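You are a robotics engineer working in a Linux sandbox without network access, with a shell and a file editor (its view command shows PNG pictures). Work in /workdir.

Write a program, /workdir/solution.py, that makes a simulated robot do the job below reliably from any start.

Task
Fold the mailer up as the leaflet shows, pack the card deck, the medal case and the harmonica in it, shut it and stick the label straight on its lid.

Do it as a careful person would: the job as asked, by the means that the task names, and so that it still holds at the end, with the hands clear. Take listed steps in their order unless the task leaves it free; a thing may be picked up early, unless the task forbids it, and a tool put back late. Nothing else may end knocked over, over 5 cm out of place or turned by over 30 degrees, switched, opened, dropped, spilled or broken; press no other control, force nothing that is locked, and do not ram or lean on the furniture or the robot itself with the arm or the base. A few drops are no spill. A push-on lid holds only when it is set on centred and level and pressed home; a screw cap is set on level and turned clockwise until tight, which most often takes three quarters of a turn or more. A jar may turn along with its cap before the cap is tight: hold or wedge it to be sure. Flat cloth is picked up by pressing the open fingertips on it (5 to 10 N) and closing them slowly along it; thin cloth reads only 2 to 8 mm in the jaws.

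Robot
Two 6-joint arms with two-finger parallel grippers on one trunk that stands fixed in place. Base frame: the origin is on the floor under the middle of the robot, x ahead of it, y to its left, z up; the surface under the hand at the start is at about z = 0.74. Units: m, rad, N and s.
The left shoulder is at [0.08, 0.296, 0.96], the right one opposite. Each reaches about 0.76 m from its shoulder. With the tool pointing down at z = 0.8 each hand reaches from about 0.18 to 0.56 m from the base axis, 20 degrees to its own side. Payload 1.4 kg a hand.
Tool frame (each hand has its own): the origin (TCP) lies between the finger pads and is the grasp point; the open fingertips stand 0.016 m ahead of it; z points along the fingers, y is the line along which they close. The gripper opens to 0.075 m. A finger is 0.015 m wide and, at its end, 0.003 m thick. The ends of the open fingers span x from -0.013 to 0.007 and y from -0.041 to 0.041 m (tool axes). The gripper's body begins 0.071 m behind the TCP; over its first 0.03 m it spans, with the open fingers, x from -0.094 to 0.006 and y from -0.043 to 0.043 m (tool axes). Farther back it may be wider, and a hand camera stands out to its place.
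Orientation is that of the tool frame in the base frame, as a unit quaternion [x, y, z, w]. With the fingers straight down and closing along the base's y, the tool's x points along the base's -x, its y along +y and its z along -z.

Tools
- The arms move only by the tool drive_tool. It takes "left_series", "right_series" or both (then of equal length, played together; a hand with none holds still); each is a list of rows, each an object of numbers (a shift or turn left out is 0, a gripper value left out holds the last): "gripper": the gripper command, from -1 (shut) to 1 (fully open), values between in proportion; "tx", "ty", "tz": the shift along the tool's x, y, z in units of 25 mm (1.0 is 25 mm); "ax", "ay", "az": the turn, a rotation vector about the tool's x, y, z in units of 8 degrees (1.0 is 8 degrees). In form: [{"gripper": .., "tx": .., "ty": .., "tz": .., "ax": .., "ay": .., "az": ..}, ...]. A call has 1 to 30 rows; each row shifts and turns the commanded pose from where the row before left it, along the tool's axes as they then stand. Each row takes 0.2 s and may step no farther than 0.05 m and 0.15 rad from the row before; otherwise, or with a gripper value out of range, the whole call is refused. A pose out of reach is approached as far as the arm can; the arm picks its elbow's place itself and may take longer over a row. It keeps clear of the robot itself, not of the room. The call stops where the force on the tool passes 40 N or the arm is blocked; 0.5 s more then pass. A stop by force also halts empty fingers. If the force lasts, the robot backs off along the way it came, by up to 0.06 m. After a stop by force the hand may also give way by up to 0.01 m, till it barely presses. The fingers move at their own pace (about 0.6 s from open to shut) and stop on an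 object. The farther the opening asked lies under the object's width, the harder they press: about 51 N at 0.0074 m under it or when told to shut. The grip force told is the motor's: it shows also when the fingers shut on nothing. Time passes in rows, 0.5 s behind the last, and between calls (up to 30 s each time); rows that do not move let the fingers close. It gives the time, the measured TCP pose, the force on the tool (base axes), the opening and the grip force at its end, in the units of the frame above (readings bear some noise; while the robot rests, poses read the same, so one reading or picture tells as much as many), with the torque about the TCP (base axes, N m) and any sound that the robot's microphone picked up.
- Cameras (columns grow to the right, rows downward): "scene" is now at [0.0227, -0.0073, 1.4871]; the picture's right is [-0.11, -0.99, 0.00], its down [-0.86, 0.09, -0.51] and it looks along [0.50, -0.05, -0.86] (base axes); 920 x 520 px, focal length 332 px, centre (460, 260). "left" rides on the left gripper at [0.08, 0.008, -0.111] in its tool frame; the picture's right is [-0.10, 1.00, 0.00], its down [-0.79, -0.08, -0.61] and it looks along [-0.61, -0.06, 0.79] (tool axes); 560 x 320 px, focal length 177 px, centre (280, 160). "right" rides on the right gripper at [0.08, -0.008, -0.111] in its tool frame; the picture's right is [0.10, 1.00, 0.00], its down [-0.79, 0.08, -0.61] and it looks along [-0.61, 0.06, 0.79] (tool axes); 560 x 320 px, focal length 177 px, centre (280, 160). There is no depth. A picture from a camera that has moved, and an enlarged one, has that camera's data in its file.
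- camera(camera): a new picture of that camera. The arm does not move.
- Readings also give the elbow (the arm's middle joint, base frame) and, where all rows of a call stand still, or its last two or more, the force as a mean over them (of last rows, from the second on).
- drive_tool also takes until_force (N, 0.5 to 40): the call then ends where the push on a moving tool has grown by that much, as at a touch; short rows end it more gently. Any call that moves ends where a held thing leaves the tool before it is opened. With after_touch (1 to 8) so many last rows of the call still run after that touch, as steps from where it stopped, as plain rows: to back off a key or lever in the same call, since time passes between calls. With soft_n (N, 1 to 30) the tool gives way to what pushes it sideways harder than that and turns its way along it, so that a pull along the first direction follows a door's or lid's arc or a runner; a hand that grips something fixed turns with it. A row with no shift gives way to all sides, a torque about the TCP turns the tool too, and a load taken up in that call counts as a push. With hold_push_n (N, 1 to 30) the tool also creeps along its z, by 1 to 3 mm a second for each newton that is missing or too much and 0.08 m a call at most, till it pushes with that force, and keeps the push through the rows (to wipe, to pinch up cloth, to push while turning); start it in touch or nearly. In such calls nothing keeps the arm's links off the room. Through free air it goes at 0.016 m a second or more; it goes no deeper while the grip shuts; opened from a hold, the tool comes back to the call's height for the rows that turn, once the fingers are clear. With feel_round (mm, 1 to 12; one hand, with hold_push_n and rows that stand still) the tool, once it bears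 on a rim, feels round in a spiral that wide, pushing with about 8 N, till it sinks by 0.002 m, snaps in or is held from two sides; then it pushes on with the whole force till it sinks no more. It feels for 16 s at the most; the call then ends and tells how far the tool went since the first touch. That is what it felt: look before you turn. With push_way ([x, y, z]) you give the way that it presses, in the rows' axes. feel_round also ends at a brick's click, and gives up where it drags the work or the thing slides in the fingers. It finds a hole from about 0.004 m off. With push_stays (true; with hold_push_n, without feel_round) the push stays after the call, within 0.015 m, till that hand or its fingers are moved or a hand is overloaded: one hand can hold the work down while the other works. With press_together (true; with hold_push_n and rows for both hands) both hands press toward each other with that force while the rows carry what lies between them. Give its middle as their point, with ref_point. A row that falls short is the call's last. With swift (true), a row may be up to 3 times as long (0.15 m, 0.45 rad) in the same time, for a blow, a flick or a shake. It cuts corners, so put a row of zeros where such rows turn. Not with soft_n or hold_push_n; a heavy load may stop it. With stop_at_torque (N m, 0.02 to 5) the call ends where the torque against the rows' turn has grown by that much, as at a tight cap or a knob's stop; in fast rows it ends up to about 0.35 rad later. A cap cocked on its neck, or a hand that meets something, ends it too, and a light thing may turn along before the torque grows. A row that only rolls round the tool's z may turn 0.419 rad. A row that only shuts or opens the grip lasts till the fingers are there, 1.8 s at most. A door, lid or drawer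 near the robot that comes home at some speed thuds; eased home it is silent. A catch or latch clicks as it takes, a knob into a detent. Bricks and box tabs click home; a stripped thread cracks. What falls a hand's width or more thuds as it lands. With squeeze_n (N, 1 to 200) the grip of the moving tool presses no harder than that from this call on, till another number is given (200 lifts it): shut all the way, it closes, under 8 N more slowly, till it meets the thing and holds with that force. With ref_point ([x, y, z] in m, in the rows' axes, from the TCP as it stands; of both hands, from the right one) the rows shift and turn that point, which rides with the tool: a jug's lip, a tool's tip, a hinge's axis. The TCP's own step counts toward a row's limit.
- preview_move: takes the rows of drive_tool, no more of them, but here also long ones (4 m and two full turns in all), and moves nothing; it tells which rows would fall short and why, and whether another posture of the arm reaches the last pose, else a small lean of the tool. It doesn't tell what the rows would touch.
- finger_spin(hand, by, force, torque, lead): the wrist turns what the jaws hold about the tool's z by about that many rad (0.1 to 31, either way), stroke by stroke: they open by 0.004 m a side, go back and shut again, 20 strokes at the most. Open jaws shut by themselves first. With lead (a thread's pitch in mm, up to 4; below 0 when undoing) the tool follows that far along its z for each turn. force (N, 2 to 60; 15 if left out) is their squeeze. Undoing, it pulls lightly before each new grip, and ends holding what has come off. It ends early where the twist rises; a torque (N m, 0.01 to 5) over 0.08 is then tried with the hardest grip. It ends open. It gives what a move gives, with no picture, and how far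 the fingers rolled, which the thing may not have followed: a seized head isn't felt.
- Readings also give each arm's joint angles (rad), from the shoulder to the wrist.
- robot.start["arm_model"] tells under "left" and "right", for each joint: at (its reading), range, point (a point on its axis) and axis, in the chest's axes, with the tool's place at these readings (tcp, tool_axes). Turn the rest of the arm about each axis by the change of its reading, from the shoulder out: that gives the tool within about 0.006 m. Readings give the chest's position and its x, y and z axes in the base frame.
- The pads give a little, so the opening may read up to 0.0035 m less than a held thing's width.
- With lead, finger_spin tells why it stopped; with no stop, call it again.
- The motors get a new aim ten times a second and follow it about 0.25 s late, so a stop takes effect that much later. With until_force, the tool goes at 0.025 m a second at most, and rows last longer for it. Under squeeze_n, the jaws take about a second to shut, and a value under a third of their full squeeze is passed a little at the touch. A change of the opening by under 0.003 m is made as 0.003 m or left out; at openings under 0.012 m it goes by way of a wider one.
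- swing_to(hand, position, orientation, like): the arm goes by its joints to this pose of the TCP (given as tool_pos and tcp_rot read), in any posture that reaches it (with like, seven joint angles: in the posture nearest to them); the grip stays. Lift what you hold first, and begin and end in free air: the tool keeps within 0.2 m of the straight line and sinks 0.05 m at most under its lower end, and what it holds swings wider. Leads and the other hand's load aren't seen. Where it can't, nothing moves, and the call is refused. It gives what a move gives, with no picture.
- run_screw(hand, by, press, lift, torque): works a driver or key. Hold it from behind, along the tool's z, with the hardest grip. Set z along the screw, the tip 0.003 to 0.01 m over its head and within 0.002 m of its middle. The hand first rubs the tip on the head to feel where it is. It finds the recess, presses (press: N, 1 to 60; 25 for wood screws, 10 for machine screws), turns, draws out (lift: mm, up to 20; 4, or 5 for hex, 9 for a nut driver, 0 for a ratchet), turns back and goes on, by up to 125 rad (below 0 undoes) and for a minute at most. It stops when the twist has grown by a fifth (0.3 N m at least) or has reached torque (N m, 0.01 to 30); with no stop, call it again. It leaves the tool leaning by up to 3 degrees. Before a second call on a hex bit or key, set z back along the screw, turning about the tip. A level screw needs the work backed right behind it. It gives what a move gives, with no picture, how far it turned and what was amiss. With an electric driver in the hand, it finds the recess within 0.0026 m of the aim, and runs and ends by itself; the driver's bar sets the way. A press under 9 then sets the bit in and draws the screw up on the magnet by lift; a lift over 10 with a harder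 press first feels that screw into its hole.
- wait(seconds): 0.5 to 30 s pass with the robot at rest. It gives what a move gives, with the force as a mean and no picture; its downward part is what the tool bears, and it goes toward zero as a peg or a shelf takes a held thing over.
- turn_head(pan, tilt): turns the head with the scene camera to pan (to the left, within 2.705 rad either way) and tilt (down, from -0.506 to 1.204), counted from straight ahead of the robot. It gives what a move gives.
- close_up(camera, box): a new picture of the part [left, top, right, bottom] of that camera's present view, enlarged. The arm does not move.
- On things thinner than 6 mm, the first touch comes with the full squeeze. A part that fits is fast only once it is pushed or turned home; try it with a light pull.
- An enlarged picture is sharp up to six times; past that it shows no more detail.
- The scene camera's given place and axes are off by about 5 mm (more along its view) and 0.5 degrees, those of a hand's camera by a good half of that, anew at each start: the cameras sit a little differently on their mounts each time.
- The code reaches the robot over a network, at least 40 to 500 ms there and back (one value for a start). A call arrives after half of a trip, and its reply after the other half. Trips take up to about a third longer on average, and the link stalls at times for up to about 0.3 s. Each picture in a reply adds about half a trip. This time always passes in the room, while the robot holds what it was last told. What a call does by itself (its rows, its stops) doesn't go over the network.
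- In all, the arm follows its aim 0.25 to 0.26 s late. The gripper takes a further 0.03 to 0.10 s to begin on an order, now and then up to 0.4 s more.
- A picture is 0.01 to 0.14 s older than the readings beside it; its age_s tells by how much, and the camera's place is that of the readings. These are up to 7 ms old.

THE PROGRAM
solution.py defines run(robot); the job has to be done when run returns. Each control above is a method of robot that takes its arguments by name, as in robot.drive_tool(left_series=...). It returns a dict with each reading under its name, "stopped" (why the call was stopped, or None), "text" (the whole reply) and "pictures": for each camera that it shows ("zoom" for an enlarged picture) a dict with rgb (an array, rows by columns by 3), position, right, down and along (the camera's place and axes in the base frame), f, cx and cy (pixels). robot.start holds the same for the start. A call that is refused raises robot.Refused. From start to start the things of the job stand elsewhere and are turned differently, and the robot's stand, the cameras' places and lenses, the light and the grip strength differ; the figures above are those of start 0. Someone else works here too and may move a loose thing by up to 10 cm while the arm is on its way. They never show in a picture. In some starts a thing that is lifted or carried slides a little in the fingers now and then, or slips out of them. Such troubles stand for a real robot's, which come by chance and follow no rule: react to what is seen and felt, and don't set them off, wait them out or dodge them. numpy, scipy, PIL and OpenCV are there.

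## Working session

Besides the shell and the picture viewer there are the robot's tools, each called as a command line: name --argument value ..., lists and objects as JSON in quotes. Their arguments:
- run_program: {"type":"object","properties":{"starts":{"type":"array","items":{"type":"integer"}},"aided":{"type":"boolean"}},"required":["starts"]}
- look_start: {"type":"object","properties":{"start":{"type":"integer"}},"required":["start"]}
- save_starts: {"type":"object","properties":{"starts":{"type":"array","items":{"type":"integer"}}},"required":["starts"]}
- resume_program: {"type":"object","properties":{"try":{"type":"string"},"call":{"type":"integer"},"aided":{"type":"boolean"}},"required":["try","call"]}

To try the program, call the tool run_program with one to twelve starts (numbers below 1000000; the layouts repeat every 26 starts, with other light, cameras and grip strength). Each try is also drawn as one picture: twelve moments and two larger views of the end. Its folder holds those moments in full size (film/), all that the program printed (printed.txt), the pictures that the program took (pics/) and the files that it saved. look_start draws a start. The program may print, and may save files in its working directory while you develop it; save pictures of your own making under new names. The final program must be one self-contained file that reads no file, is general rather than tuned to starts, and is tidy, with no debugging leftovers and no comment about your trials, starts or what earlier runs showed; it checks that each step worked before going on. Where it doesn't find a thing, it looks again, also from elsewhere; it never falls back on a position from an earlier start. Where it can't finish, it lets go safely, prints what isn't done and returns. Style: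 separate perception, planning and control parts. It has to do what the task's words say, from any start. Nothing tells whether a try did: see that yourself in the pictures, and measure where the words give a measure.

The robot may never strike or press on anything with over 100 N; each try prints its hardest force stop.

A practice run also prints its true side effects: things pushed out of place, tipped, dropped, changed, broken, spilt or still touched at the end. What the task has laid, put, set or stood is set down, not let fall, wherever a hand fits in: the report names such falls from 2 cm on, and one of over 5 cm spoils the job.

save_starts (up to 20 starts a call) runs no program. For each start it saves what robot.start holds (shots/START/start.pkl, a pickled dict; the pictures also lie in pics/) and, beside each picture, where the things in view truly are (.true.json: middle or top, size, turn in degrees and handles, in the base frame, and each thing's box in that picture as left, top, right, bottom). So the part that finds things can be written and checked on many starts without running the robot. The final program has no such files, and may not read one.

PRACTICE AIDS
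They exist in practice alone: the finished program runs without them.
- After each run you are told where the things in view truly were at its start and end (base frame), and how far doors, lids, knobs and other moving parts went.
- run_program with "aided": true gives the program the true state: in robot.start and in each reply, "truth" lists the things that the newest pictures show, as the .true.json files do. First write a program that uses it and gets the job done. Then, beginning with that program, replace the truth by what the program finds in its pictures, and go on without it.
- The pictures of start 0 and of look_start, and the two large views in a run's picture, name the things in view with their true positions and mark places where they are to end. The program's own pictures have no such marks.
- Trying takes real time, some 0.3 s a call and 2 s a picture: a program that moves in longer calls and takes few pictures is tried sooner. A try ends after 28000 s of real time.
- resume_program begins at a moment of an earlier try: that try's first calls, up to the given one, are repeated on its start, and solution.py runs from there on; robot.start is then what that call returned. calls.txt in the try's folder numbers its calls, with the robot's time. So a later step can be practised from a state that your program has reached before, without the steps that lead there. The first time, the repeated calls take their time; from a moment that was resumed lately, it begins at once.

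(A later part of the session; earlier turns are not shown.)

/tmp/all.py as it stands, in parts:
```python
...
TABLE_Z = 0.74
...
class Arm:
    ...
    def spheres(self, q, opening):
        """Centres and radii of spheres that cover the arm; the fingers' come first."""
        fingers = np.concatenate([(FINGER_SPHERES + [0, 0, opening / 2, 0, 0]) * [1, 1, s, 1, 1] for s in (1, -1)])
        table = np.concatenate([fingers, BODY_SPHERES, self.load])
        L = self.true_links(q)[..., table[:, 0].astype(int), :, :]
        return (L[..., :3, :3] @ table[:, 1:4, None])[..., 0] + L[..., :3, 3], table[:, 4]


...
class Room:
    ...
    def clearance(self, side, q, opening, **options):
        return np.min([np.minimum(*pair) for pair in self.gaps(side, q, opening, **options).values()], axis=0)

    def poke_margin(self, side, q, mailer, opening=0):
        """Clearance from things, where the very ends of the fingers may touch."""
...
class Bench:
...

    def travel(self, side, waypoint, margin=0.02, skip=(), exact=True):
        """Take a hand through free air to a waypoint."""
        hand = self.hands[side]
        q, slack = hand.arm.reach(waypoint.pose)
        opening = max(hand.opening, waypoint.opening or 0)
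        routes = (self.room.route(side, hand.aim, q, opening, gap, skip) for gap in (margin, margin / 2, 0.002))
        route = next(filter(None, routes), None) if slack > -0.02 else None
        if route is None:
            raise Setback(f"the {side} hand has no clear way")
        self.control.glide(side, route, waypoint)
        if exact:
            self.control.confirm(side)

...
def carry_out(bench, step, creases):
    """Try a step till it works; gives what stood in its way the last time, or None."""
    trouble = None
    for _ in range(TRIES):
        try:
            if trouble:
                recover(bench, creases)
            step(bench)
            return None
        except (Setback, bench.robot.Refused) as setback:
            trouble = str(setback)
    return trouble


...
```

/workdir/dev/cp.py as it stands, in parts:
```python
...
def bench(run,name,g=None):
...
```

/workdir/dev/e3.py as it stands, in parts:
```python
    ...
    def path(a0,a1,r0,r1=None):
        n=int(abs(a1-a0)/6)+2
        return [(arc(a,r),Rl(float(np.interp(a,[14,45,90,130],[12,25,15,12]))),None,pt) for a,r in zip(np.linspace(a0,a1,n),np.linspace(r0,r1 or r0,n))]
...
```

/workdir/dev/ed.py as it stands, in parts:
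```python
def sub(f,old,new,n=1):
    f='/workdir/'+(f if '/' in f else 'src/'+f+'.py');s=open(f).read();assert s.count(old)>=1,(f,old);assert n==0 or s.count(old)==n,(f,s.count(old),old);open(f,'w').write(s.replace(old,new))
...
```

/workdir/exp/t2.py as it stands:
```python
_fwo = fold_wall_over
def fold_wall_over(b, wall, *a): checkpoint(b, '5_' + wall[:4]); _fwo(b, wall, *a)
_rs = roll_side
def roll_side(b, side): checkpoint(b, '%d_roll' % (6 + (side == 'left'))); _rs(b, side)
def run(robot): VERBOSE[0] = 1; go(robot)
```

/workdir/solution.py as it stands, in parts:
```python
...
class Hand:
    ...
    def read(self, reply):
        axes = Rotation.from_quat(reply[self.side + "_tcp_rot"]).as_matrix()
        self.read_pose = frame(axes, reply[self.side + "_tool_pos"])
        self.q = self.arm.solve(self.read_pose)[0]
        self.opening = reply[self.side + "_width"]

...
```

```bash
cd /workdir; head -40 src/a_geo.py; cat src/d3_things.py
```

```text
from contextlib import suppress

import numpy as np
import cv2
from scipy.ndimage import map_coordinates
from scipy.optimize import least_squares
from scipy.spatial.transform import Rotation

# ======================================================================
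# Geometry
# ======================================================================

EX, EY, EZ = np.eye(3)
SIDES = ("left", "right")
TABLE_Z = 0.74


def unit(v):
    v = np.asarray(v, float)
    return v / np.maximum(np.linalg.norm(v, axis=-1, keepdims=True), 1e-12)


def dot(a, b):
    return np.sum(a * b, axis=-1)


def rotation(vector):
    """Rotation matrix of a rotation vector (rad); also for a stack of them."""
    return Rotation.from_rotvec(vector).as_matrix()


def rotation_vector(matrix):
    return Rotation.from_matrix(matrix).as_rotvec()


def turned(axis, degrees):
    """Matrix of a turn about a unit axis; also for a stack of angles."""
    x, y, z = axis
    cross = np.array([[0, -z, y], [z, 0, -x], [-y, x, 0]], float)
    angle = np.radians(degrees)[..., None, None]


# ======================================================================
# Perception: things on the table
# ======================================================================

def rectangle(width, depth, middle=(0, 0)):
    return np.array([(-1, -1), (1, -1), (1, 1), (-1, 1)]) * [width / 2, depth / 2] + middle


def plane_map(view, image, plane, half, step):
    """An image resampled on a plane, within `half` of the plane's origin; rows run along y, columns along x."""
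    x, y = (np.arange(-round(h / step), round(h / step) + 1) * step for h in half)
    return view.sample(image, place(plane, np.stack(np.meshgrid(x, y, 0.0), -1)[:, :, 0]))


def painted(polygons, radius, step):
    """A square map that is 1 inside the polygons."""
    middle = round(radius / step)
    canvas = np.zeros((2 * middle + 1,) * 2, np.uint8)
    for polygon in polygons:
        cv2.fillConvexPoly(canvas, np.round((polygon / step + middle) * 16).astype(np.int32), 255, cv2.LINE_AA, 4)
    return canvas.astype(np.float32) / 255


def match_shape(view, plane, half, yaws, step, shape, inside, around, band):
    """Where a shape lies on a plane: (x, y, yaw) in the plane's frame, and a score up to 1.

    `shape` gives convex polygons for a yaw; `inside` and `around` are images that are 1 where a pixel
    fits the shape or the band around it, -1 where it does not and 0 where it tells nothing."""
    radius = max(np.linalg.norm(polygon, axis=1).max() for polygon in shape(0)) + band + 0.02
    maps = [plane_map(view, image, plane, np.add(half, round(radius / step) * step), step) for image in (inside, around)]
    best = (np.zeros(3), -np.inf)
    for yaw in yaws:
        body = painted(shape(yaw), radius, step)
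        ring = cv2.dilate(body, disc(band / step)) - body
        score = sum(cv2.matchTemplate(image, part / part.sum() / 2, cv2.TM_CCORR) for image, part in zip(maps, (body, ring)))
        if score.max() > best[1]:
            rows, columns = np.nonzero(score > score.max() - 0.003)
            best = (np.r_[(np.array([columns.mean(), rows.mean()]) - np.array(score.shape[::-1]) // 2) * step, yaw], score.max())
    return best


def spun(polygon, yaw):
    return polygon @ turned(EZ, yaw)[:2, :2].T


def signed(fits, misfits):
    return fits.astype(np.float32) - misfits


def find_blank(view):
    """The flat blank's rough place, and a score."""
    def shape(yaw):
        return [spun(panel.corners[:, :2], yaw) for panel in PANELS.values()]

    agreement = signed(view.card, view.table)
    (x, y, yaw), score = match_shape(view, level(0.42, 0, 0), (0.3, 0.45), range(0, 360, 3), 0.006, shape,
                                     agreement, -agreement, 0.025)
    return Mailer(0.42 + x, y, wrap(yaw)), score


def hidden_by(view, mailer, blocks):
    """The pixels that show the mailer or one of the blocks."""
    canvas = np.zeros(view.light.shape, np.uint8)
    solids = [block.corners() for block in blocks]
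    if mailer:
        solids += [place(T, PANELS[name].corners) for name, T in mailer.frames().items()]
    for corners in solids:
        if np.all((corners - view.eye) @ view.pose[:3, 2] > 0.01):
            cv2.fillConvexPoly(canvas, cv2.convexHull(view.pixels(corners).astype(np.int32)), 1)
    return cv2.dilate(canvas, disc(1)) > 0


def item_pixels(view, name):
    if name == "card deck":
        mask = (view.blue > np.where(view.light > view.ground_light - 0.45, 0.3, 0.55)) & (view.red < 0)
    elif name == "medal case":
        mask = view.red > 0.75 - 0.15 * np.minimum(view.blue, 0)
    else:
        mask = ~view.table & (view.light > view.ground_light - 0.55) & (view.blue < 0.4) & (view.red < 0.6)
    return mask.astype(np.uint8)


def find_item(view, name, middle, half, hidden, floor=TABLE_Z):
    """An item that lies flat within `half` of `middle`, and a score."""
    size = np.array(ITEMS[name])
    z = floor + size[2] / 2
    mask = item_pixels(view, name)
    width = view.scale(np.r_[middle[:2], z]) * 0.003
    mask = cv2.morphologyEx(mask, cv2.MORPH_CLOSE, disc(max(width, 1))) > 0
    ground = view.table
    if name == "harmonica":
        mask &= ~hidden
    else:
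        ground = ground | view.card
    where, yaws = np.array(middle[:2], float), np.arange(0, 180, 6)
    for step in (0.004, 0.0015):
        lean = (where - view.eye[:2]) * size[2] / 2 / (view.eye[2] - z)

        def shape(yaw):
            top = spun(rectangle(*size[:2]), yaw)
            return [cv2.convexHull(np.r_[top + lean, top - lean].astype(np.float32))[:, 0]]

        agreement = signed(mask, ground & ~mask)
        found, score = match_shape(view, level(*where, 0, z), half, yaws, step, shape, agreement, -agreement, 0.008)
        where, yaws, half = where + found[:2], found[2] + np.arange(-8, 9), (0.012, 0.012)
    return Block((*where, z), found[2], size), score


def label_pixels(view):
    paper = (np.abs(view.red - 0.07) < 0.1) & (np.abs(view.blue - 0.18) < 0.14) & ~view.table
    return paper & (view.light > view.ground_light)


def find_label(view, plane, half, yaws, ground):
    """The label's frame, if it lies in `plane` with `ground` pixels around it, and a score."""
    width = view.scale(plane[:3, 3]) * 0.005
    white = cv2.morphologyEx(label_pixels(view).astype(np.uint8), cv2.MORPH_CLOSE, disc(max(width, 1))) > 0
    inside, around = signed(white, ground & ~white), signed(ground & ~white, white)
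    for step in (0.003, 0.001):
        found, score = match_shape(view, plane, half, yaws, step, lambda yaw: [spun(rectangle(*LABEL), yaw)],
                                   inside, around, 0.008)
        plane, yaws, half = plane @ level(*found, 0), np.arange(-5, 5.1, 0.5), (0.008, 0.008)
    return plane, score


def find_feeder(view, middle, half):
    """The frame of the label on its feeder, whose overhanging end lies toward -y, and a score."""
    feeder = (view.blue > 0.11) & (view.red < 0.13) & (view.light < view.ground_light - 0.3)
    label, score = find_label(view, level(*middle[:2], 0, LABEL_Z), half, np.arange(0, 180, 4), feeder | view.table)
    ends = [np.mean(plane_map(view, feeder, label @ level(0, y, 0, 0), (0.04, 0.012), 0.003)) for y in (0.08, -0.08)]
    return label @ level(0, 0, 180 * (ends[1] > ends[0]), 0), min(score, max(ends))


def find_table(view):
    """The part of the table top that is seen, as a panel, and how far ahead it is free of the leaflet."""
    plane, half, step = level(0.55, 0, 0), np.array([0.5, 0.9]), 0.005
    green = plane_map(view, view.table & (view.light > view.ground_light - 0.7), plane, half, step) > 0.5
    count, labels = cv2.connectedComponents(cv2.morphologyEx(green.astype(np.uint8), cv2.MORPH_OPEN, disc(2)))
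    patches = [np.argwhere(labels == k)[:, ::-1] * step - half + plane[:2, 3] for k in range(1, count)]
    spots = np.concatenate([patch for patch in patches if len(patch) > max(map(len, patches)) / 8])
    table = Panel(cv2.approxPolyDP(cv2.convexHull(spots.astype(np.float32)), 0.004, True)[:, 0])
    depths = [spots[np.abs(spots[:, 1] - y) < 0.03, 0].max(initial=0) for y in np.arange(-0.2, 0.3, 0.02)]
    return table, max(np.percentile(depths, 15), 0.72)
```

```bash
cd /workdir; grep -n "^# [A-Z]" solution.py | cut -c1-170; echo; grep -n "  # " solution.py | cut -c1-170; echo; grep -n "open(\|pickle\|imwrite\|truth\|print(" solution.py | cut -c1-170; python3 -m pyflakes solution.py 2>&1 | head; awk '{ if (length($0)>140) c++ } END {print c+0, "long lines"}' solution.py; cat dev/mk
```

```text
10:# Geometry
88:# Model of an arm
102:# Spread of an arm's errors: joint zeros, tilt and shift of its foot, shift and turn of its camera, sag.
123:# A finger is a wedge: by height z, the far end of its slanted edge and its half thickness.
249:# Model of the mailer and of the room
430:# Perception: pictures
519:# Perception: the shape of the mailer
669:# Perception: things on the table
814:# Perception: calibration on the flat blank
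892:# Perception: the cameras
928:# Planning: room for the arms
1202:# Planning: strokes that fold the walls
1204:# Card keeps a fold only after it has been bent far past it, so each crease is first lifted, then folded over.
1205:# A stroke is a list of waypoints; its tables of rows begin with the angle of the fold.
1405:# Planning: strokes that shut the lid
1407:# The wings and the tuck are bent beforehand, but not much: their spring is what holds the lid in the box.
1506:# Planning: strokes that take and lay the label
1508:# The right hand bites the label's overhanging end. A grip is the fingers' skew and the side that the camera is on.
1550:# Planning: where things go
1883:# Control
2077:# The job: moves and looks that all steps share
2188:# The job: finding things and calibrating
2308:# The job: moving the items and laying the blank ready
2439:# The job: folding the walls
2699:# The job: packing and shutting the box
2842:# The job: the label
2960:# The job: its steps
2967:# Each step goes on from whatever state the mailer is in; the creases are those that it may leave changed.

307:CREASES = list(PANELS)  # each is named after the panel that it swings; the base tips about its rear edge
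452:        # Card gets more yellow in the shade; the grey hands do not.

3006:            print(f"Setback in the step '{name}': {trouble}.")
3016:            print(f"Stopped, as {trouble}. Not done: " + "; ".join(name for name, _, _ in STEPS[number:]) + ".")
3018:    print("The mailer is folded, packed, shut and labelled.")
python3.13: No module named pyflakes
0 long lines
#!/usr/bin/env python3
# usage: dev/mk exp [run:checkpoint[:start]] -> solution.py
import sys,glob,base64,os,pickle
os.chdir('/workdir');a=sys.argv[1:]
src=''.join(open(f).read() for f in sorted(glob.glob('src/*.py'))+['dev/h2.py'])
S=[]
for x in a[1:]:
    r,c=x.split(':');f=glob.glob('runs/%03d_start%s/cp_%s.pkl'%(int(r.split('_')[0]),(r+'_*').split('_')[1],c))[0];b=open(f,'rb').read()
    S.append(base64.b64encode(b).decode());print('resume',os.path.dirname(f),'call',pickle.loads(b)['n'])
src+='\nSTATES=%r\n'%S
for e in a[0].split('+'): src+='\n'+open(f'exp/{e}.py').read()
open('solution.py','w').write(src);compile(src,'solution.py','exec')
```

```bash
cd /workdir; python3 - <<'E'
import ast,re
s=open('solution.py').read();t=ast.parse(s)
names=[]
for n in ast.walk(t):
    if isinstance(n,(ast.FunctionDef,ast.ClassDef)): names.append(n.name)
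for n in t.body:
    if isinstance(n,ast.Assign):
        for x in ast.walk(n.targets[0]):
            if isinstance(x,ast.Name): names.append(x.id)
print([n for n in names if len(re.findall(r'\b'+n+r'\b',s))<2])
# default params never passed
for n in ast.walk(t):
    if isinstance(n,ast.FunctionDef) and n.args.defaults:
        pos=[a.arg for a in n.args.args]
        meth=pos[:1]==['self']
        calls=[c for c in ast.walk(t) if isinstance(c,ast.Call) and (getattr(c.func,'id',None)==n.name or getattr(c.func,'attr',None)==n.name)]
        for i,a in enumerate(pos):
            if i>=len(pos)-len(n.args.defaults) and calls:
                k=i-meth
                if not any(len(c.args)>k or any(isinstance(x,ast.Starred) for x in c.args) or any(kw.arg in (a,None) for kw in c.keywords) for c in calls): print(n.name,a)
E
```

```text
[]
find_item floor
drag_along force
poke_margin opening
travel skip
```

```bash
cd /workdir; for s in 117 122; do echo == $s; grep -n -i -B14 -A3 "passed its limit" runs/099_start$s/log.txt | cut -c1-260 | head -48; done; cat dev/h2.py | head -60
```

```text
== 117
8-== 3 make room for the mailer
9-  find_item  card deck (0.28 0.35) 21 s0.86
10-  find_item  card deck (0.28 0.35) 22 s0.93
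11-  find_item  medal case (0.38 0.48) 32 s0.79
12-  find_item  medal case (0.38 0.48) 34 s0.89
13-  find_item  harmonica (0.38 -0.33) 67 s0.87
14-  find_item  harmonica (0.38 -0.32) 67 s0.80
15-  plan_stations  (0.41 0.02 -41.00) (0.41 0.04 -100.00) (0.42 0.00 -90.00) (0.42 -0.01 -100.00)
16-CHECKPOINT 4 53 pics 29 t 95 cpu 15
17-== 4 lay the blank ready
18-  measure_blank 54 0.411 0.130 -143.7
19-  plan_drag  12/23 span 0.37 to (0.37 0.06 -90.76)
20-    62 drag_along l at(-224 13 -2) miss(-1 2 2) F(1 -0 -7) w0
21-    62 drag_along r at(136 103 1) miss(-1 2 -1) F(-1 0 -10) w0
22:   TEXT 63 stopped in row 20 (right hand): the force on the tool passed its limit at 40 N (the readings are from after the stop); the commanded pose is now the measured one
23:   STOP 63 stopped in row 20 (right hand): the force on the tool passed its limit at 40 N (the readings are from after the stop); the commanded pose is now the measured one
24:  SETBACK 65 a move was stopped: stopped in row 20 (right hand): the force on the tool passed its limit at 40 N (the readings are from after the stop); the commanded pose is now the measured one < drag_along send halt
25-    66 let_go l at(-145 -97 8) miss(0 -0 -0) F(0 -0 0) w15
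26-    67 let_go l at(-131 -107 54) miss(0 -0 1) F(0 -0 0) w15
27-    68 let_go r at(99 186 -0) miss(-0 1 0) F(0 0 1) w15
== 122
26-  find_item  harmonica (0.59 -0.20) 65 s0.84
27-    70 pick_up r at(149 291 13) miss(-1 1 -1) F(-0 0 -1) w75
28-    71 grip r at(149 290 9) miss(-0 2 3) F(-0 0 -1) w27
29-    72 set_down r at(150 288 34) miss(-0 2 4) F(-0 1 0) w27
30-    75 set_down r at(209 258 19) miss(1 3 3) F(0 1 -1) w27
31-    76 set_down r at(209 257 8) miss(1 4 4) F(0 -0 -2) w27
32-    77 set_down r at(209 261 46) miss(0 0 1) F(0 -1 2) w39
33-  move_item 65 harmonica 
34-CHECKPOINT 4 77 pics 31 t 154 cpu 16
35-== 4 lay the blank ready
36-  measure_blank 80 0.310 -0.037 -93.1
37-  plan_drag  12/15 span 0.28 to (0.39 0.00 -52.16)
38-    88 drag_along l at(-135 194 -0) miss(-0 1 0) F(0 -0 -8) w0
39-    88 drag_along r at(135 103 1) miss(-0 2 -1) F(-0 1 -10) w0
40:   TEXT 89 stopped in row 24 (right hand): the force on the tool passed its limit at 40 N (the readings are from after the stop); the commanded pose is now the measured one
41:   STOP 89 stopped in row 24 (right hand): the force on the tool passed its limit at 40 N (the readings are from after the stop); the commanded pose is now the measured one
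42:  SETBACK 91 a move was stopped: stopped in row 24 (right hand): the force on the tool passed its limit at 40 N (the readings are from after the stop); the commanded pose is now the measured one < drag_along send halt
43-    92 let_go l at(-250 151 1) miss(-1 -0 0) F(-0 0 -0) w15
44-    93 let_go l at(-255 132 47) miss(0 -1 0) F(-0 -1 1) w15
45-    94 let_go r at(13 228 -1) miss(-1 -1 -0) F(-0 -0 1) w15


# ---------------------------------------------------------------- dev harness
import pickle, base64, time, traceback
np.set_printoptions(suppress=True, linewidth=200)
LOG = open('log.txt', 'w')
def log(*a): print(*a, file=LOG, flush=True)
def mm(v): return np.round(np.asarray(v) * 1e3, 1) if np.ndim(v) else round(float(v) * 1e3, 1)
def short(n): return ''.join(w[0] for w in n.split()).upper() if n != 'lid' else 'LID'
class Spy:
    def __init__(s, robot, n0=0):
        s._r = robot; s.start = robot.start; s.Refused = robot.Refused; s.n = n0; s.T = {}; s.fresh = {}; s.last = robot.start; s.seen = set(); s.pics = 0
        s.note(robot.start)
    def note(s, r):
        t = r.get('truth') or []
        if isinstance(t, dict): t = t.get('things', [])
        if t: s.fresh = {x['name']: x for x in t}; s.T.update(s.fresh)
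        for l in r.get('text', '').split('\n'):
            if l.strip() and not l.startswith(('time', 'left_', 'right_', 'chest', 'head pan', 'left joints allow', 'stops so far', 'right joints allow', 'taken')) and 'of its own' not in l and 'pic' not in l:
                log('   TEXT', s.n, l[:200])
        if r.get('stopped'): log('   STOP', s.n, r['stopped'])
    def __getattr__(s, name):
        f = getattr(s._r, name)
        def call(**k):
            try: r = f(**k)
            except s.Refused as e: log('   REFUSED', s.n, name, str(e)[:200]); raise
            s.n += 1; s.note(r); s.pics += name in ('camera', 'close_up')
            if 'left_tool_pos' in r: s.last = r
            return r
        return call
def freeze(o, memo):
    if isinstance(o, Spy): return ('@robot',)
    if isinstance(o, dict): return {k: freeze(v, memo) for k, v in o.items()}
    if isinstance(o, list): return [freeze(v, memo) for v in o]
    if type(o).__name__ in globals() and hasattr(o, '__dict__'):
        if id(o) in memo: return ('@ref', id(o))
        memo[id(o)] = 1
        return ('@obj', id(o), type(o).__name__, {k: freeze(v, memo) for k, v in vars(o).items() if not (isinstance(o, View) and np.size(v) > 999)})
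    return o
def thaw(o, memo):
    if isinstance(o, dict): return {k: thaw(v, memo) for k, v in o.items()}
    if isinstance(o, list): return [thaw(v, memo) for v in o]
    if isinstance(o, tuple) and len(o) and isinstance(o[0], str) and o[0][0] == '@':
        if o[0] == '@robot': return memo['robot']
        if o[0] == '@obj':
            x = memo[o[1]] = object.__new__(globals()[o[2]]); vars(x).update(thaw(o[3], memo))
        return memo[o[1]]
    return o
def checkpoint(b, name):
    pickle.dump({'n': b.robot.n, 'T': b.robot.T, 'name': name, 'bench': freeze(b, {})}, open(f'cp_{name}.pkl', 'wb'))
    log('CHECKPOINT', name, b.robot.n, 'pics', b.robot.pics, 't %.0f' % b.robot.last.get('time', 0), 'cpu %.0f' % time.process_time())
def make_bench(robot):
    global STATE
    if robot.start['time'] < 1: return Bench(Spy(robot))
    def off(x):
        b = thaw(pickle.loads(base64.b64decode(x))['bench'], {'robot': None})
        return sum(np.abs(b.hands[s].read_pose[:3, 3] - robot.start[s + '_tool_pos']).sum() for s in SIDES)
    STATE = min(STATES, key=off)
    st = pickle.loads(base64.b64decode(STATE)); spy = Spy(robot, st['n']); spy.T = st['T']
    b = thaw(st['bench'], {'robot': spy}); vars(b).setdefault('tipped', 0); vars(b).setdefault('lost', None)
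```

```bash
cd /workdir; cp -r src old/src20; grep -n -A14 "^def poke_margin" src/*.py | cut -c1-170; grep -n "poke_margin(" src/*.py | cut -c1-190; grep -n "def route" -A22 src/e1_room.py | cut -c1-170; grep -n "\.route(\|floor" src/*.py exp/dbg.py dev/h2.py dev/dry.py | cut -c1-170; cat dev/ed.py; cat exp/dbg.py | head -40
```

```text
src/e1_room.py:100:    def poke_margin(self, side, q, mailer, opening=0):
src/e1_room.py:197:            margin = np.minimum(margin, room.poke_margin(side, q, touch.mailer))
120:    def route(self, side, begin, end, opening, margin=0.02, skip=()):
121-        """Joint angles from begin to end between which straight lines keep clear, or None."""
122-        arm = self.hands[side].arm
123-        at_ends = self.clearance(side, np.array([begin, end]), opening, skip=skip)
124-        tips = place(arm.tool(np.array([begin, end])), TIP)
125-
126-        def is_free(a, b):
127-            q = np.linspace(a, b, int(np.abs(b - a).max() / 0.04) + 2)
128-            away = np.linalg.norm(place(arm.tool(q), TIP)[:, None] - tips, axis=-1)
129-            needed = np.minimum(margin, (at_ends - 0.002 + 0.2 * away).min(-1))
130-            return bool(np.all(self.clearance(side, q, opening, skip=skip) >= needed))
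131-
132-        def escapes(q):
133-            T = arm.tool(q)
134-            for shift in (0.06 * EZ, -0.06 * T[:3, 2], 0.12 * EZ, -0.12 * T[:3, 2], 0.06 * EZ - 0.06 * T[:3, 2]):
135-                angles, slack = arm.solve(frame(T[:3, :3], T[:3, 3] + shift))
136-                if slack > 0:
137-                    yield angles
138-
139-        if is_free(begin, end):
140-            return [begin, end]
141-        trees = [[[q]] + [[q, via] for via in escapes(q) if is_free(q, via)] for q in (begin, end)]
142-        for first in trees[0]:
src/d3_things.py:85:def find_item(view, name, middle, half, hidden, floor=TABLE_Z):
src/d3_things.py:88:    z = floor + size[2] / 2
src/g1_bench.py:32:        routes = (self.room.route(side, hand.aim, q, opening, gap, skip) for gap in (margin, margin / 2, 0.002))
def sub(f,old,new,n=1):
    f='/workdir/'+(f if '/' in f else 'src/'+f+'.py');s=open(f).read();assert s.count(old)>=1,(f,old);assert n==0 or s.count(old)==n,(f,s.count(old),old);open(f,'w').write(s.replace(old,new))
def between(f,a,b,new):
    f='/workdir/'+(f if '/' in f else 'src/'+f+'.py');s=open(f).read();i=s.index(a);j=s.index(b,i+1) if b else len(s);open(f,'w').write(s[:i]+new+s[j:])
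_tr = Bench.travel
def tr(s, side, w, margin=.02, skip=(), exact=True):
    try: _tr(s, side, w, margin, skip, exact)
    except Setback:
        h = s.hands[side]; q, slack = h.arm.reach(w.pose); op = max(h.opening, w.opening or 0)
        log('   NOWAY slack %.2f' % slack, np.round(h.aim, 2), np.round(q, 2), op)
        for x in (h.aim, q): log('     ', {k: (mm(a), mm(b)) for k, (a, b) in s.room.gaps(side, x, op).items() if min(a, b) < .03})
        raise
Bench.travel = tr
```

```bash
cd /workdir; sed -n 92,120p src/e1_room.py; sed -n 140,165p src/e1_room.py
```

```text
            squares = dot(centres, centres)[..., None] + dot(theirs, theirs) - 2 * centres @ theirs.T
            distances["arm"] = (np.sqrt(np.maximum(squares, 0)) - their_radii).min(-1) - ARM_GAP
        return {name: ((d - radii)[..., :FINGER_COUNT].min(-1), (d - radii)[..., FINGER_COUNT:].min(-1))
                for name, d in distances.items()}

    def clearance(self, side, q, opening, **options):
        return np.min([np.minimum(*pair) for pair in self.gaps(side, q, opening, **options).values()], axis=0)

    def poke_margin(self, side, q, mailer, opening=0):
        """Clearance from things, where the very ends of the fingers may touch."""
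        centres, radii = self.hands[side].arm.spheres(q, opening)
        allowance = np.zeros(len(radii))
        allowance[:FINGER_COUNT] = np.tile(np.interp(FINGER_SPHERES[:, 3], [-0.05, -0.01, 0.008], [0, 0.008, 0.03]), 2)
        distances = [centres[..., 2] - TABLE_Z, mailer.distance(centres)]
        distances += [block.distance(centres) for block in self.blocks.values()]
        return (np.min(distances, axis=0) - radii + allowance).min(-1)

    def robot_margin(self, side, q, others=None, opening=0):
        """Clearance from the robot's own body and from postures of the other arm (its present one by default)."""
        partner = self.hands[OTHER[side]]
        centres, radii = self.hands[side].arm.spheres(q, opening)
        centres, radii, nearest = centres[..., BULKY, :], radii[BULKY], from_body(centres)[..., BULKY]
        for posture in partner.postures() if others is None else others:
            theirs, their_radii = (values[BULKY] for values in partner.arm.spheres(*posture))
            squares = dot(centres, centres)[..., None] + dot(theirs, theirs) - 2 * centres @ theirs.T
            nearest = np.minimum(nearest, (np.sqrt(np.maximum(squares, 0)) - their_radii).min(-1) - ARM_GAP)
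        return np.minimum((nearest - radii).min(-1), self.hands[side].from_barred(q))

    def route(self, side, begin, end, opening, margin=0.02, skip=()):
            return [begin, end]
        trees = [[[q]] + [[q, via] for via in escapes(q) if is_free(q, via)] for q in (begin, end)]
        for first in trees[0]:
            for last in trees[1]:
                if is_free(first[-1], last[-1]):
                    return first + last[::-1]
        random = np.random.default_rng(0)
        for attempt in range(300):
            grown, facing = trees[attempt % 2], trees[1 - attempt % 2]
            via = grown[random.integers(len(grown))][-1] if attempt % 3 else (begin + end) / 2
            via = via + random.normal(0, 0.25, 6) * [1, 1, 1, 1, 1, 2] + [0, -0.1, 0, 0, 0, 0]
            if arm.solve(arm.tool(via))[1] < 0.05 or np.any(via < arm.limits[:, 0]) or np.any(via > arm.limits[:, 1]):
                continue
            branch, partner = (min(tree, key=lambda b: np.abs(b[-1] - via).sum()) for tree in (grown, facing))
            if is_free(branch[-1], via):
                grown.append(branch + [via])
                if is_free(via, partner[-1]):
                    joined = grown[-1] + partner[::-1]
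                    return joined[::-1] if attempt % 2 else joined
        return None


TIP_CORNERS = TIP + np.array([(x, y, 0) for x in (-0.005, 0.005) for y in (-0.003, 0.003)])
POKE_AXES = np.array([aimed(leaning(turned(EZ, way) @ EX, lean), turned(EZ, way + roll) @ EX)
                      for lean in (8, 20, 32, 44, 56, 68) for way in range(0, 360, 45 if lean < 10 else 20)
                      for roll in range(0, 360, 30)])
```

```bash
cd /workdir; python3 - <<'E'
import sys; sys.path.insert(0,'dev')
from ed import sub
sub('d3_things','hidden, floor=TABLE_Z):','hidden):')
sub('d3_things','z = floor + size[2] / 2','z = TABLE_Z + size[2] / 2')
sub('e1_room','''def poke_margin(self, side, q, mailer, opening=0):
        """Clearance from things, where the very ends of the fingers may touch."""
        centres, radii = self.hands[side].arm.spheres(q, opening)''','''def poke_margin(self, side, q, mailer):
        """Clearance from things, where the very ends of the shut fingers may touch."""
        centres, radii = self.hands[side].arm.spheres(q, 0)''')
sub('e1_room','opening, margin=0.02, skip=()):','opening, margin):')
sub('e1_room','np.array([begin, end]), opening, skip=skip)','np.array([begin, end]), opening)')
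sub('e1_room','self.clearance(side, q, opening, skip=skip) >= needed','self.clearance(side, q, opening) >= needed')
sub('g1_bench','margin=0.02, skip=(), exact=True','margin=0.02, exact=True')
sub('g1_bench','opening, gap, skip)','opening, gap)')
sub('exp/dbg.py','skip=(), exact=True','exact=True'); sub('exp/dbg.py','margin, skip, exact','margin, exact')
sub('a_geo','from contextlib import suppress\n','''"""Fold a cardboard mailer, pack three items in it, shut it and stick a label on its lid.

The parts, in this order: models of the arms and the mailer, perception, planning, control, and the steps of the job.
"""
from contextlib import suppress
''')
sub('h_run','''    """Try a step till it works; gives what stood in its way the last time, or None."""
    trouble = None''','''    """Try a step till it works; gives what stood in its way the last time, or None.

    Refused calls count as setbacks, and so do the errors of fits and plans that find nothing to work on."""
    trouble = None''')
sub('h_run','''except (Setback, bench.robot.Refused) as setback:
            trouble = str(setback)''','''except (Setback, bench.robot.Refused, ValueError, IndexError) as setback:
            trouble = str(setback) or "a call was refused"''')
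E
grep -n "travel(" src/*.py | cut -c1-175 | awk -F'travel' '{print $1 $2 $3}' | grep -v "side, w\b" | wc -l; grep -n "skip\|route(" exp/dbg.py exp/t2.py exp/all.py dev/h2.py dev/dry.py | cut -c1-160; python3 - <<'E'
import ast,glob
s=''.join(open(f).read() for f in sorted(glob.glob('/workdir/src/*.py')));t=ast.parse(s)
for c in ast.walk(t):
    if isinstance(c,ast.Call) and getattr(c.func,'attr',None) in('travel','route','poke_margin') : print(c.func.attr,len(c.args),[k.arg for k in c.keywords],end=' | ')
E
dev/mk dbg+all; time python3 dev/dry.py "[0]" "GAVE|FAILED|File|Error|DONE"
```

```text
20
travel 3 [] | travel 2 [] | travel 2 [] | travel 2 [] | travel 2 [] | travel 2 [] | travel 2 [] | travel 2 [] | travel 2 [] | travel 2 [] | travel 3 ['exact'] | travel 2 [] | travel 2 [] | travel 2 [] | travel 2 [] | travel 2 [] | travel 3 [] | route 5 [] | travel 2 ['exact'] | travel 2 [] | poke_margin 3 [] | DONE 12
0 rows 4855 t35 
real	0m35.928s
user	0m34.423s
sys	0m0.946s
```

```bash
cd /workdir; python3 - <<'E'
import sys; sys.path.insert(0,'dev')
from ed import sub
sub('h_run','str(setback) or "a call was refused"','str(setback) or repr(setback)')
E
cat src/*.py > solution.py; python3 -c "import ast;ast.parse(open('solution.py').read())"; cp solution.py old/solution_100.py; diff solution.py old/solution_098.py
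```

```text
1,4d0
< """Fold a cardboard mailer, pack three items in it, shut it and stick a label on its lid.
< 
< The parts, in this order: models of the arms and the mailer, perception, planning, control, and the steps of the job.
< """
754c750
< def find_item(view, name, middle, half, hidden):
---
> def find_item(view, name, middle, half, hidden, floor=TABLE_Z):
757c753
<     z = TABLE_Z + size[2] / 2
---
>     z = floor + size[2] / 2
1028,1030c1024,1026
<     def poke_margin(self, side, q, mailer):
<         """Clearance from things, where the very ends of the shut fingers may touch."""
<         centres, radii = self.hands[side].arm.spheres(q, 0)
---
>     def poke_margin(self, side, q, mailer, opening=0):
>         """Clearance from things, where the very ends of the fingers may touch."""
>         centres, radii = self.hands[side].arm.spheres(q, opening)
1048c1044
<     def route(self, side, begin, end, opening, margin):
---
>     def route(self, side, begin, end, opening, margin=0.02, skip=()):
1051c1047
<         at_ends = self.clearance(side, np.array([begin, end]), opening)
---
>         at_ends = self.clearance(side, np.array([begin, end]), opening, skip=skip)
1058c1054
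<             return bool(np.all(self.clearance(side, q, opening) >= needed))
---
>             return bool(np.all(self.clearance(side, q, opening, skip=skip) >= needed))
1515c1511
< LABEL_ON_LID = frame(origin=(0.02, 0.003, 0.0735))
---
> LABEL_ON_LID = frame(origin=(0.02, 0, 0.0735))
2104c2100
<     def travel(self, side, waypoint, margin=0.02, exact=True):
---
>     def travel(self, side, waypoint, margin=0.02, skip=(), exact=True):
2109c2105
<         routes = (self.room.route(side, hand.aim, q, opening, gap) for gap in (margin, margin / 2, 0.002))
---
>         routes = (self.room.route(side, hand.aim, q, opening, gap, skip) for gap in (margin, margin / 2, 0.002))
3000,3002c2996
<     """Try a step till it works; gives what stood in its way the last time, or None.
< 
<     Refused calls count as setbacks, and so do the errors of fits and plans that find nothing to work on."""
---
>     """Try a step till it works; gives what stood in its way the last time, or None."""
3010,3011c3004,3005
<         except (Setback, bench.robot.Refused, ValueError, IndexError) as setback:
<             trouble = str(setback) or repr(setback)
---
>         except (Setback, bench.robot.Refused) as setback:
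>             trouble = str(setback)
```

run_program --starts '[133,135,136,139,141,142,143,144,145,148,150,154]'

```text
start 133: the program ran to its end; ended at 1317 s after 507 calls; force stops 0; side effects: none; picture: runs/100_start133/film.png
truly, at the start (base frame, m): mailer middle [0.328, -0.069, 0.741], turned -108.0 degrees; card deck middle [0.415, 0.39, 0.748], turned 166.0 degrees; mailer inside top [0.332, -0.071, 0.743], turned -108.0 degrees; medal case middle [0.487, 0.222, 0.748], turned -22.0 degrees; harmonica middle [0.244, -0.434, 0.748], turned 170.0 degrees; label middle [0.351, -0.479, 0.815], turned -103.0 degrees; mailer right outer wall middle [0.286, -0.198, 0.741], turned to -0.0 degrees (shut 90.0, open 0.0); mailer right wall top middle [0.273, -0.235, 0.741], turned to 0.0 degrees (shut 90.0, open 0.0); mailer right back ear middle [0.379, -0.214, 0.741], turned to 0.0 degrees (shut 90.0, open 0.0); mailer right inner wall middle [0.261, -0.273, 0.741], turned to 0.0 degrees (shut 90.0, open 0.0); mailer right front ear middle [0.201, -0.155, 0.741], turned to -0.0 degrees (shut 90.0, open 0.0); mailer right lid wing middle [0.472, -0.238, 0.741], turned to 0.0 degrees (shut 90.0, open 0.0); mailer back wall middle [0.419, -0.1, 0.741], turned to -0.0 degrees (shut 90.0, open 0.0); mailer front wall middle [0.238, -0.04, 0.741], turned to -0.0 degrees (shut 90.0, open 0.0); mailer lid middle [0.508, -0.129, 0.741], turned to -0.0 degrees (shut 90.0, open 0.0); label feeder middle [0.388, -0.488, 0.777], turned -103.0 degrees
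truly, at the end (base frame, m): mailer middle [0.426, -0.002, 0.741], turned -95.0 degrees; medal case middle [0.429, -0.001, 0.768], turned -6.0 degrees; harmonica middle [0.429, -0.007, 0.785], turned -110.0 degrees; label middle [0.425, -0.025, 0.814], turned -95.0 degrees; label feeder middle [0.388, -0.488, 0.777], turned -104.0 degrees; mailer right wall top middle [0.418, -0.097, 0.814], turned to 94.3 degrees (shut 90.0, open 0.0); mailer right front ear middle [0.385, -0.094, 0.777], turned to 89.5 degrees (shut 90.0, open 0.0); mailer left front ear middle [0.402, 0.096, 0.777], turned to 89.5 degrees (shut 90.0, open 0.0); mailer right outer wall middle [0.418, -0.1, 0.778], turned to 89.7 degrees (shut 90.0, open 0.0); mailer left wall top middle [0.435, 0.093, 0.814], turned to 94.7 degrees (shut 90.0, open 0.0); mailer right inner wall middle [0.418, -0.093, 0.778], turned to 85.1 degrees (shut 90.0, open 0.0); mailer right lid wing middle [0.42, -0.089, 0.785], turned to 89.2 degrees (shut 90.0, open 0.0); mailer left outer wall middle [0.435, 0.096, 0.778], turned to 89.7 degrees (shut 90.0, open 0.0); mailer left inner wall middle [0.435, 0.089, 0.778], turned to 84.7 degrees (shut 90.0, open 0.0); mailer left lid wing middle [0.436, 0.085, 0.785], turned to 89.2 degrees (shut 90.0, open 0.0); mailer front wall middle [0.367, 0.003, 0.778], turned to 89.3 degrees (shut 90.0, open 0.0)
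truly, parts that move: mailer right outer wall turns from 90 (shut) to 0 (open) degrees: -0 at the start, -0.1 to 90.4 on the way, 89.7 at the end; mailer right wall top turns from 90 (shut) to 0 (open) degrees: 0 at the start, -0.1 to 94.8 on the way, 94.3 at the end; mailer right back ear turns from 90 (shut) to 0 (open) degrees: 0 at the start, -0.9 to 137.7 on the way, 89.5 at the end; mailer right inner wall turns from 90 (shut) to 0 (open) degrees: 0 at the start, 0 to 114.7 on the way, 85.1 at the end; mailer right front ear turns from 90 (shut) to 0 (open) degrees: -0 at the start, -6.5 to 145.2 on the way, 89.5 at the end; mailer right lid wing turns from 90 (shut) to 0 (open) degrees: 0 at the start, -0.4 to 98.9 on the way, 89.2 at the end; mailer back wall turns from 90 (shut) to 0 (open) degrees: -0 at the start, -0 to 142.9 on the way, 91 at the end; mailer front wall turns from 90 (shut) to 0 (open) degrees: -0 at the start, -0 to 138.2 on the way, 89.3 at the end
The mailer is folded, packed, shut and labelled.

start 135: the program ran to its end; ended at 1473 s after 560 calls; force stops 0; side effects: none; picture: runs/100_start135/film.png
truly, at the start (base frame, m): mailer middle [0.394, -0.143, 0.741], turned -57.0 degrees; card deck middle [0.334, 0.297, 0.748], turned 21.0 degrees; mailer inside top [0.397, -0.141, 0.743], turned -57.0 degrees; medal case middle [0.5, 0.208, 0.748], turned -28.0 degrees; harmonica middle [0.305, -0.477, 0.748], turned 169.0 degrees; label middle [0.611, -0.356, 0.815], turned -108.0 degrees; mailer front wall middle [0.313, -0.194, 0.741], turned to -0.0 degrees (shut 90.0, open 0.0); mailer right front ear middle [0.38, -0.296, 0.741], turned to -0.0 degrees (shut 90.0, open 0.0); mailer right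 outer wall middle [0.466, -0.257, 0.741], turned to -0.0 degrees (shut 90.0, open 0.0); mailer left front ear middle [0.249, -0.092, 0.741], turned to -0.0 degrees (shut 90.0, open 0.0); mailer right wall top middle [0.488, -0.291, 0.741], turned to 0.0 degrees (shut 90.0, open 0.0); mailer left outer wall middle [0.321, -0.029, 0.741], turned to -0.0 degrees (shut 90.0, open 0.0); mailer back wall middle [0.474, -0.092, 0.741], turned to -0.0 degrees (shut 90.0, open 0.0); mailer right inner wall middle [0.509, -0.324, 0.741], turned to 0.0 degrees (shut 90.0, open 0.0); mailer right back ear middle [0.538, -0.195, 0.741], turned to 0.0 degrees (shut 90.0, open 0.0); mailer left wall top middle [0.3, 0.004, 0.741], turned to 0.0 degrees (shut 90.0, open 0.0)
truly, at the end (base frame, m): mailer middle [0.417, 0.007, 0.741], turned -93.0 degrees; medal case middle [0.421, 0.007, 0.768], turned -4.0 degrees; harmonica middle [0.421, 0.004, 0.785], turned -93.0 degrees; label middle [0.416, -0.017, 0.814], turned -94.0 degrees; mailer right wall top middle [0.411, -0.088, 0.814], turned to 94.2 degrees (shut 90.0, open 0.0); mailer right front ear middle [0.379, -0.086, 0.777], turned to 89.5 degrees (shut 90.0, open 0.0); mailer left front ear middle [0.39, 0.104, 0.777], turned to 89.5 degrees (shut 90.0, open 0.0); mailer left wall top middle [0.423, 0.102, 0.814], turned to 94.7 degrees (shut 90.0, open 0.0); mailer right outer wall middle [0.411, -0.091, 0.778], turned to 89.7 degrees (shut 90.0, open 0.0); mailer right inner wall middle [0.412, -0.084, 0.778], turned to 85.2 degrees (shut 90.0, open 0.0); mailer right lid wing middle [0.413, -0.08, 0.785], turned to 89.2 degrees (shut 90.0, open 0.0); mailer left outer wall middle [0.423, 0.105, 0.778], turned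 to 89.7 degrees (shut 90.0, open 0.0); mailer left inner wall middle [0.423, 0.098, 0.778], turned to 84.7 degrees (shut 90.0, open 0.0); mailer left lid wing middle [0.424, 0.094, 0.785], turned to 89.2 degrees (shut 90.0, open 0.0); mailer front wall middle [0.358, 0.011, 0.778], turned to 89.3 degrees (shut 90.0, open 0.0); mailer tuck flap middle [0.361, 0.01, 0.777], turned to 88.3 degrees (shut 90.0, open 0.0)
truly, parts that move: mailer front wall turns from 90 (shut) to 0 (open) degrees: -0 at the start, -0 to 137.7 on the way, 89.3 at the end; mailer right front ear turns from 90 (shut) to 0 (open) degrees: -0 at the start, -5.6 to 142.2 on the way, 89.5 at the end; mailer right outer wall turns from 90 (shut) to 0 (open) degrees: -0 at the start, -0.2 to 90.3 on the way, 89.7 at the end; mailer left front ear turns from 90 (shut) to 0 (open) degrees: -0 at the start, -5.6 to 147.1 on the way, 89.5 at the end; mailer right wall top turns from 90 (shut) to 0 (open) degrees: 0 at the start, -0.2 to 94.8 on the way, 94.2 at the end; mailer left outer wall turns from 90 (shut) to 0 (open) degrees: -0 at the start, -0 to 90.3 on the way, 89.7 at the end; mailer back wall turns from 90 (shut) to 0 (open) degrees: -0 at the start, -0 to 142.7 on the way, 91 at the end; mailer right inner wall turns from 90 (shut) to 0 (open) degrees: 0 at the start, -0.8 to 112.8 on the way, 85.2 at the end
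Setback in the step 'pack the items': a move was stopped: stopped in row 8 (left hand): the held thing left the tool; the commanded pose is now the measured one.
The mailer is folded, packed, shut and labelled.

start 136: the program ran to its end; ended at 1260 s after 486 calls; force stops 0; side effects: none; picture: runs/100_start136/film.png
truly, at the start (base frame, m): mailer middle [0.427, 0.128, 0.741], turned -141.0 degrees; card deck middle [0.481, 0.388, 0.748], turned -5.0 degrees; mailer inside top [0.43, 0.125, 0.743], turned -141.0 degrees; medal case middle [0.282, 0.3, 0.748], turned -149.0 degrees; harmonica middle [0.311, -0.383, 0.748], turned -93.0 degrees; label middle [0.462, -0.324, 0.815], turned -88.0 degrees; mailer front wall middle [0.367, 0.201, 0.741], turned to 0.0 degrees (shut 90.0, open 0.0); mailer right front ear middle [0.274, 0.124, 0.741], turned to -0.0 degrees (shut 90.0, open 0.0); mailer right outer wall middle [0.323, 0.042, 0.741], turned to -0.0 degrees (shut 90.0, open 0.0); mailer right inner wall middle [0.261, -0.008, 0.741], turned to 0.0 degrees (shut 90.0, open 0.0); mailer left front ear middle [0.462, 0.277, 0.741], turned to -0.0 degrees (shut 90.0, open 0.0); mailer right wall top middle [0.292, 0.017, 0.741], turned to 0.0 degrees (shut 90.0, open 0.0); mailer back wall middle [0.488, 0.054, 0.741], turned to -0.0 degrees (shut 90.0, open 0.0); mailer left outer wall middle [0.532, 0.213, 0.741], turned to -0.0 degrees (shut 90.0, open 0.0); mailer right back ear middle [0.393, -0.022, 0.741], turned to 0.0 degrees (shut 90.0, open 0.0); mailer left wall top middle [0.563, 0.238, 0.741], turned to 0.0 degrees (shut 90.0, open 0.0)
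truly, at the end (base frame, m): mailer middle [0.434, -0.007, 0.741], turned -94.0 degrees; medal case middle [0.439, -0.006, 0.768], turned 175.0 degrees; harmonica middle [0.436, -0.01, 0.785], turned 83.0 degrees; label middle [0.431, -0.024, 0.814], turned -95.0 degrees; label feeder middle [0.5, -0.322, 0.777], turned -88.0 degrees; mailer right wall top middle [0.427, -0.102, 0.814], turned to 94.2 degrees (shut 90.0, open 0.0); mailer right front ear middle [0.394, -0.099, 0.777], turned to 89.5 degrees (shut 90.0, open 0.0); mailer left front ear middle [0.409, 0.091, 0.777], turned to 89.5 degrees (shut 90.0, open 0.0); mailer left wall top middle [0.441, 0.088, 0.814], turned to 94.6 degrees (shut 90.0, open 0.0); mailer right outer wall middle [0.427, -0.105, 0.778], turned to 89.7 degrees (shut 90.0, open 0.0); mailer right inner wall middle [0.427, -0.098, 0.778], turned to 85.3 degrees (shut 90.0, open 0.0); mailer right lid wing middle [0.429, -0.094, 0.785], turned to 89.2 degrees (shut 90.0, open 0.0); mailer left outer wall middle [0.442, 0.092, 0.778], turned to 89.7 degrees (shut 90.0, open 0.0); mailer left inner wall middle [0.441, 0.084, 0.778], turned to 84.8 degrees (shut 90.0, open 0.0); mailer left lid wing middle [0.442, 0.08, 0.785], turned to 89.2 degrees (shut 90.0, open 0.0); mailer front wall middle [0.375, -0.002, 0.778], turned to 89.3 degrees (shut 90.0, open 0.0)
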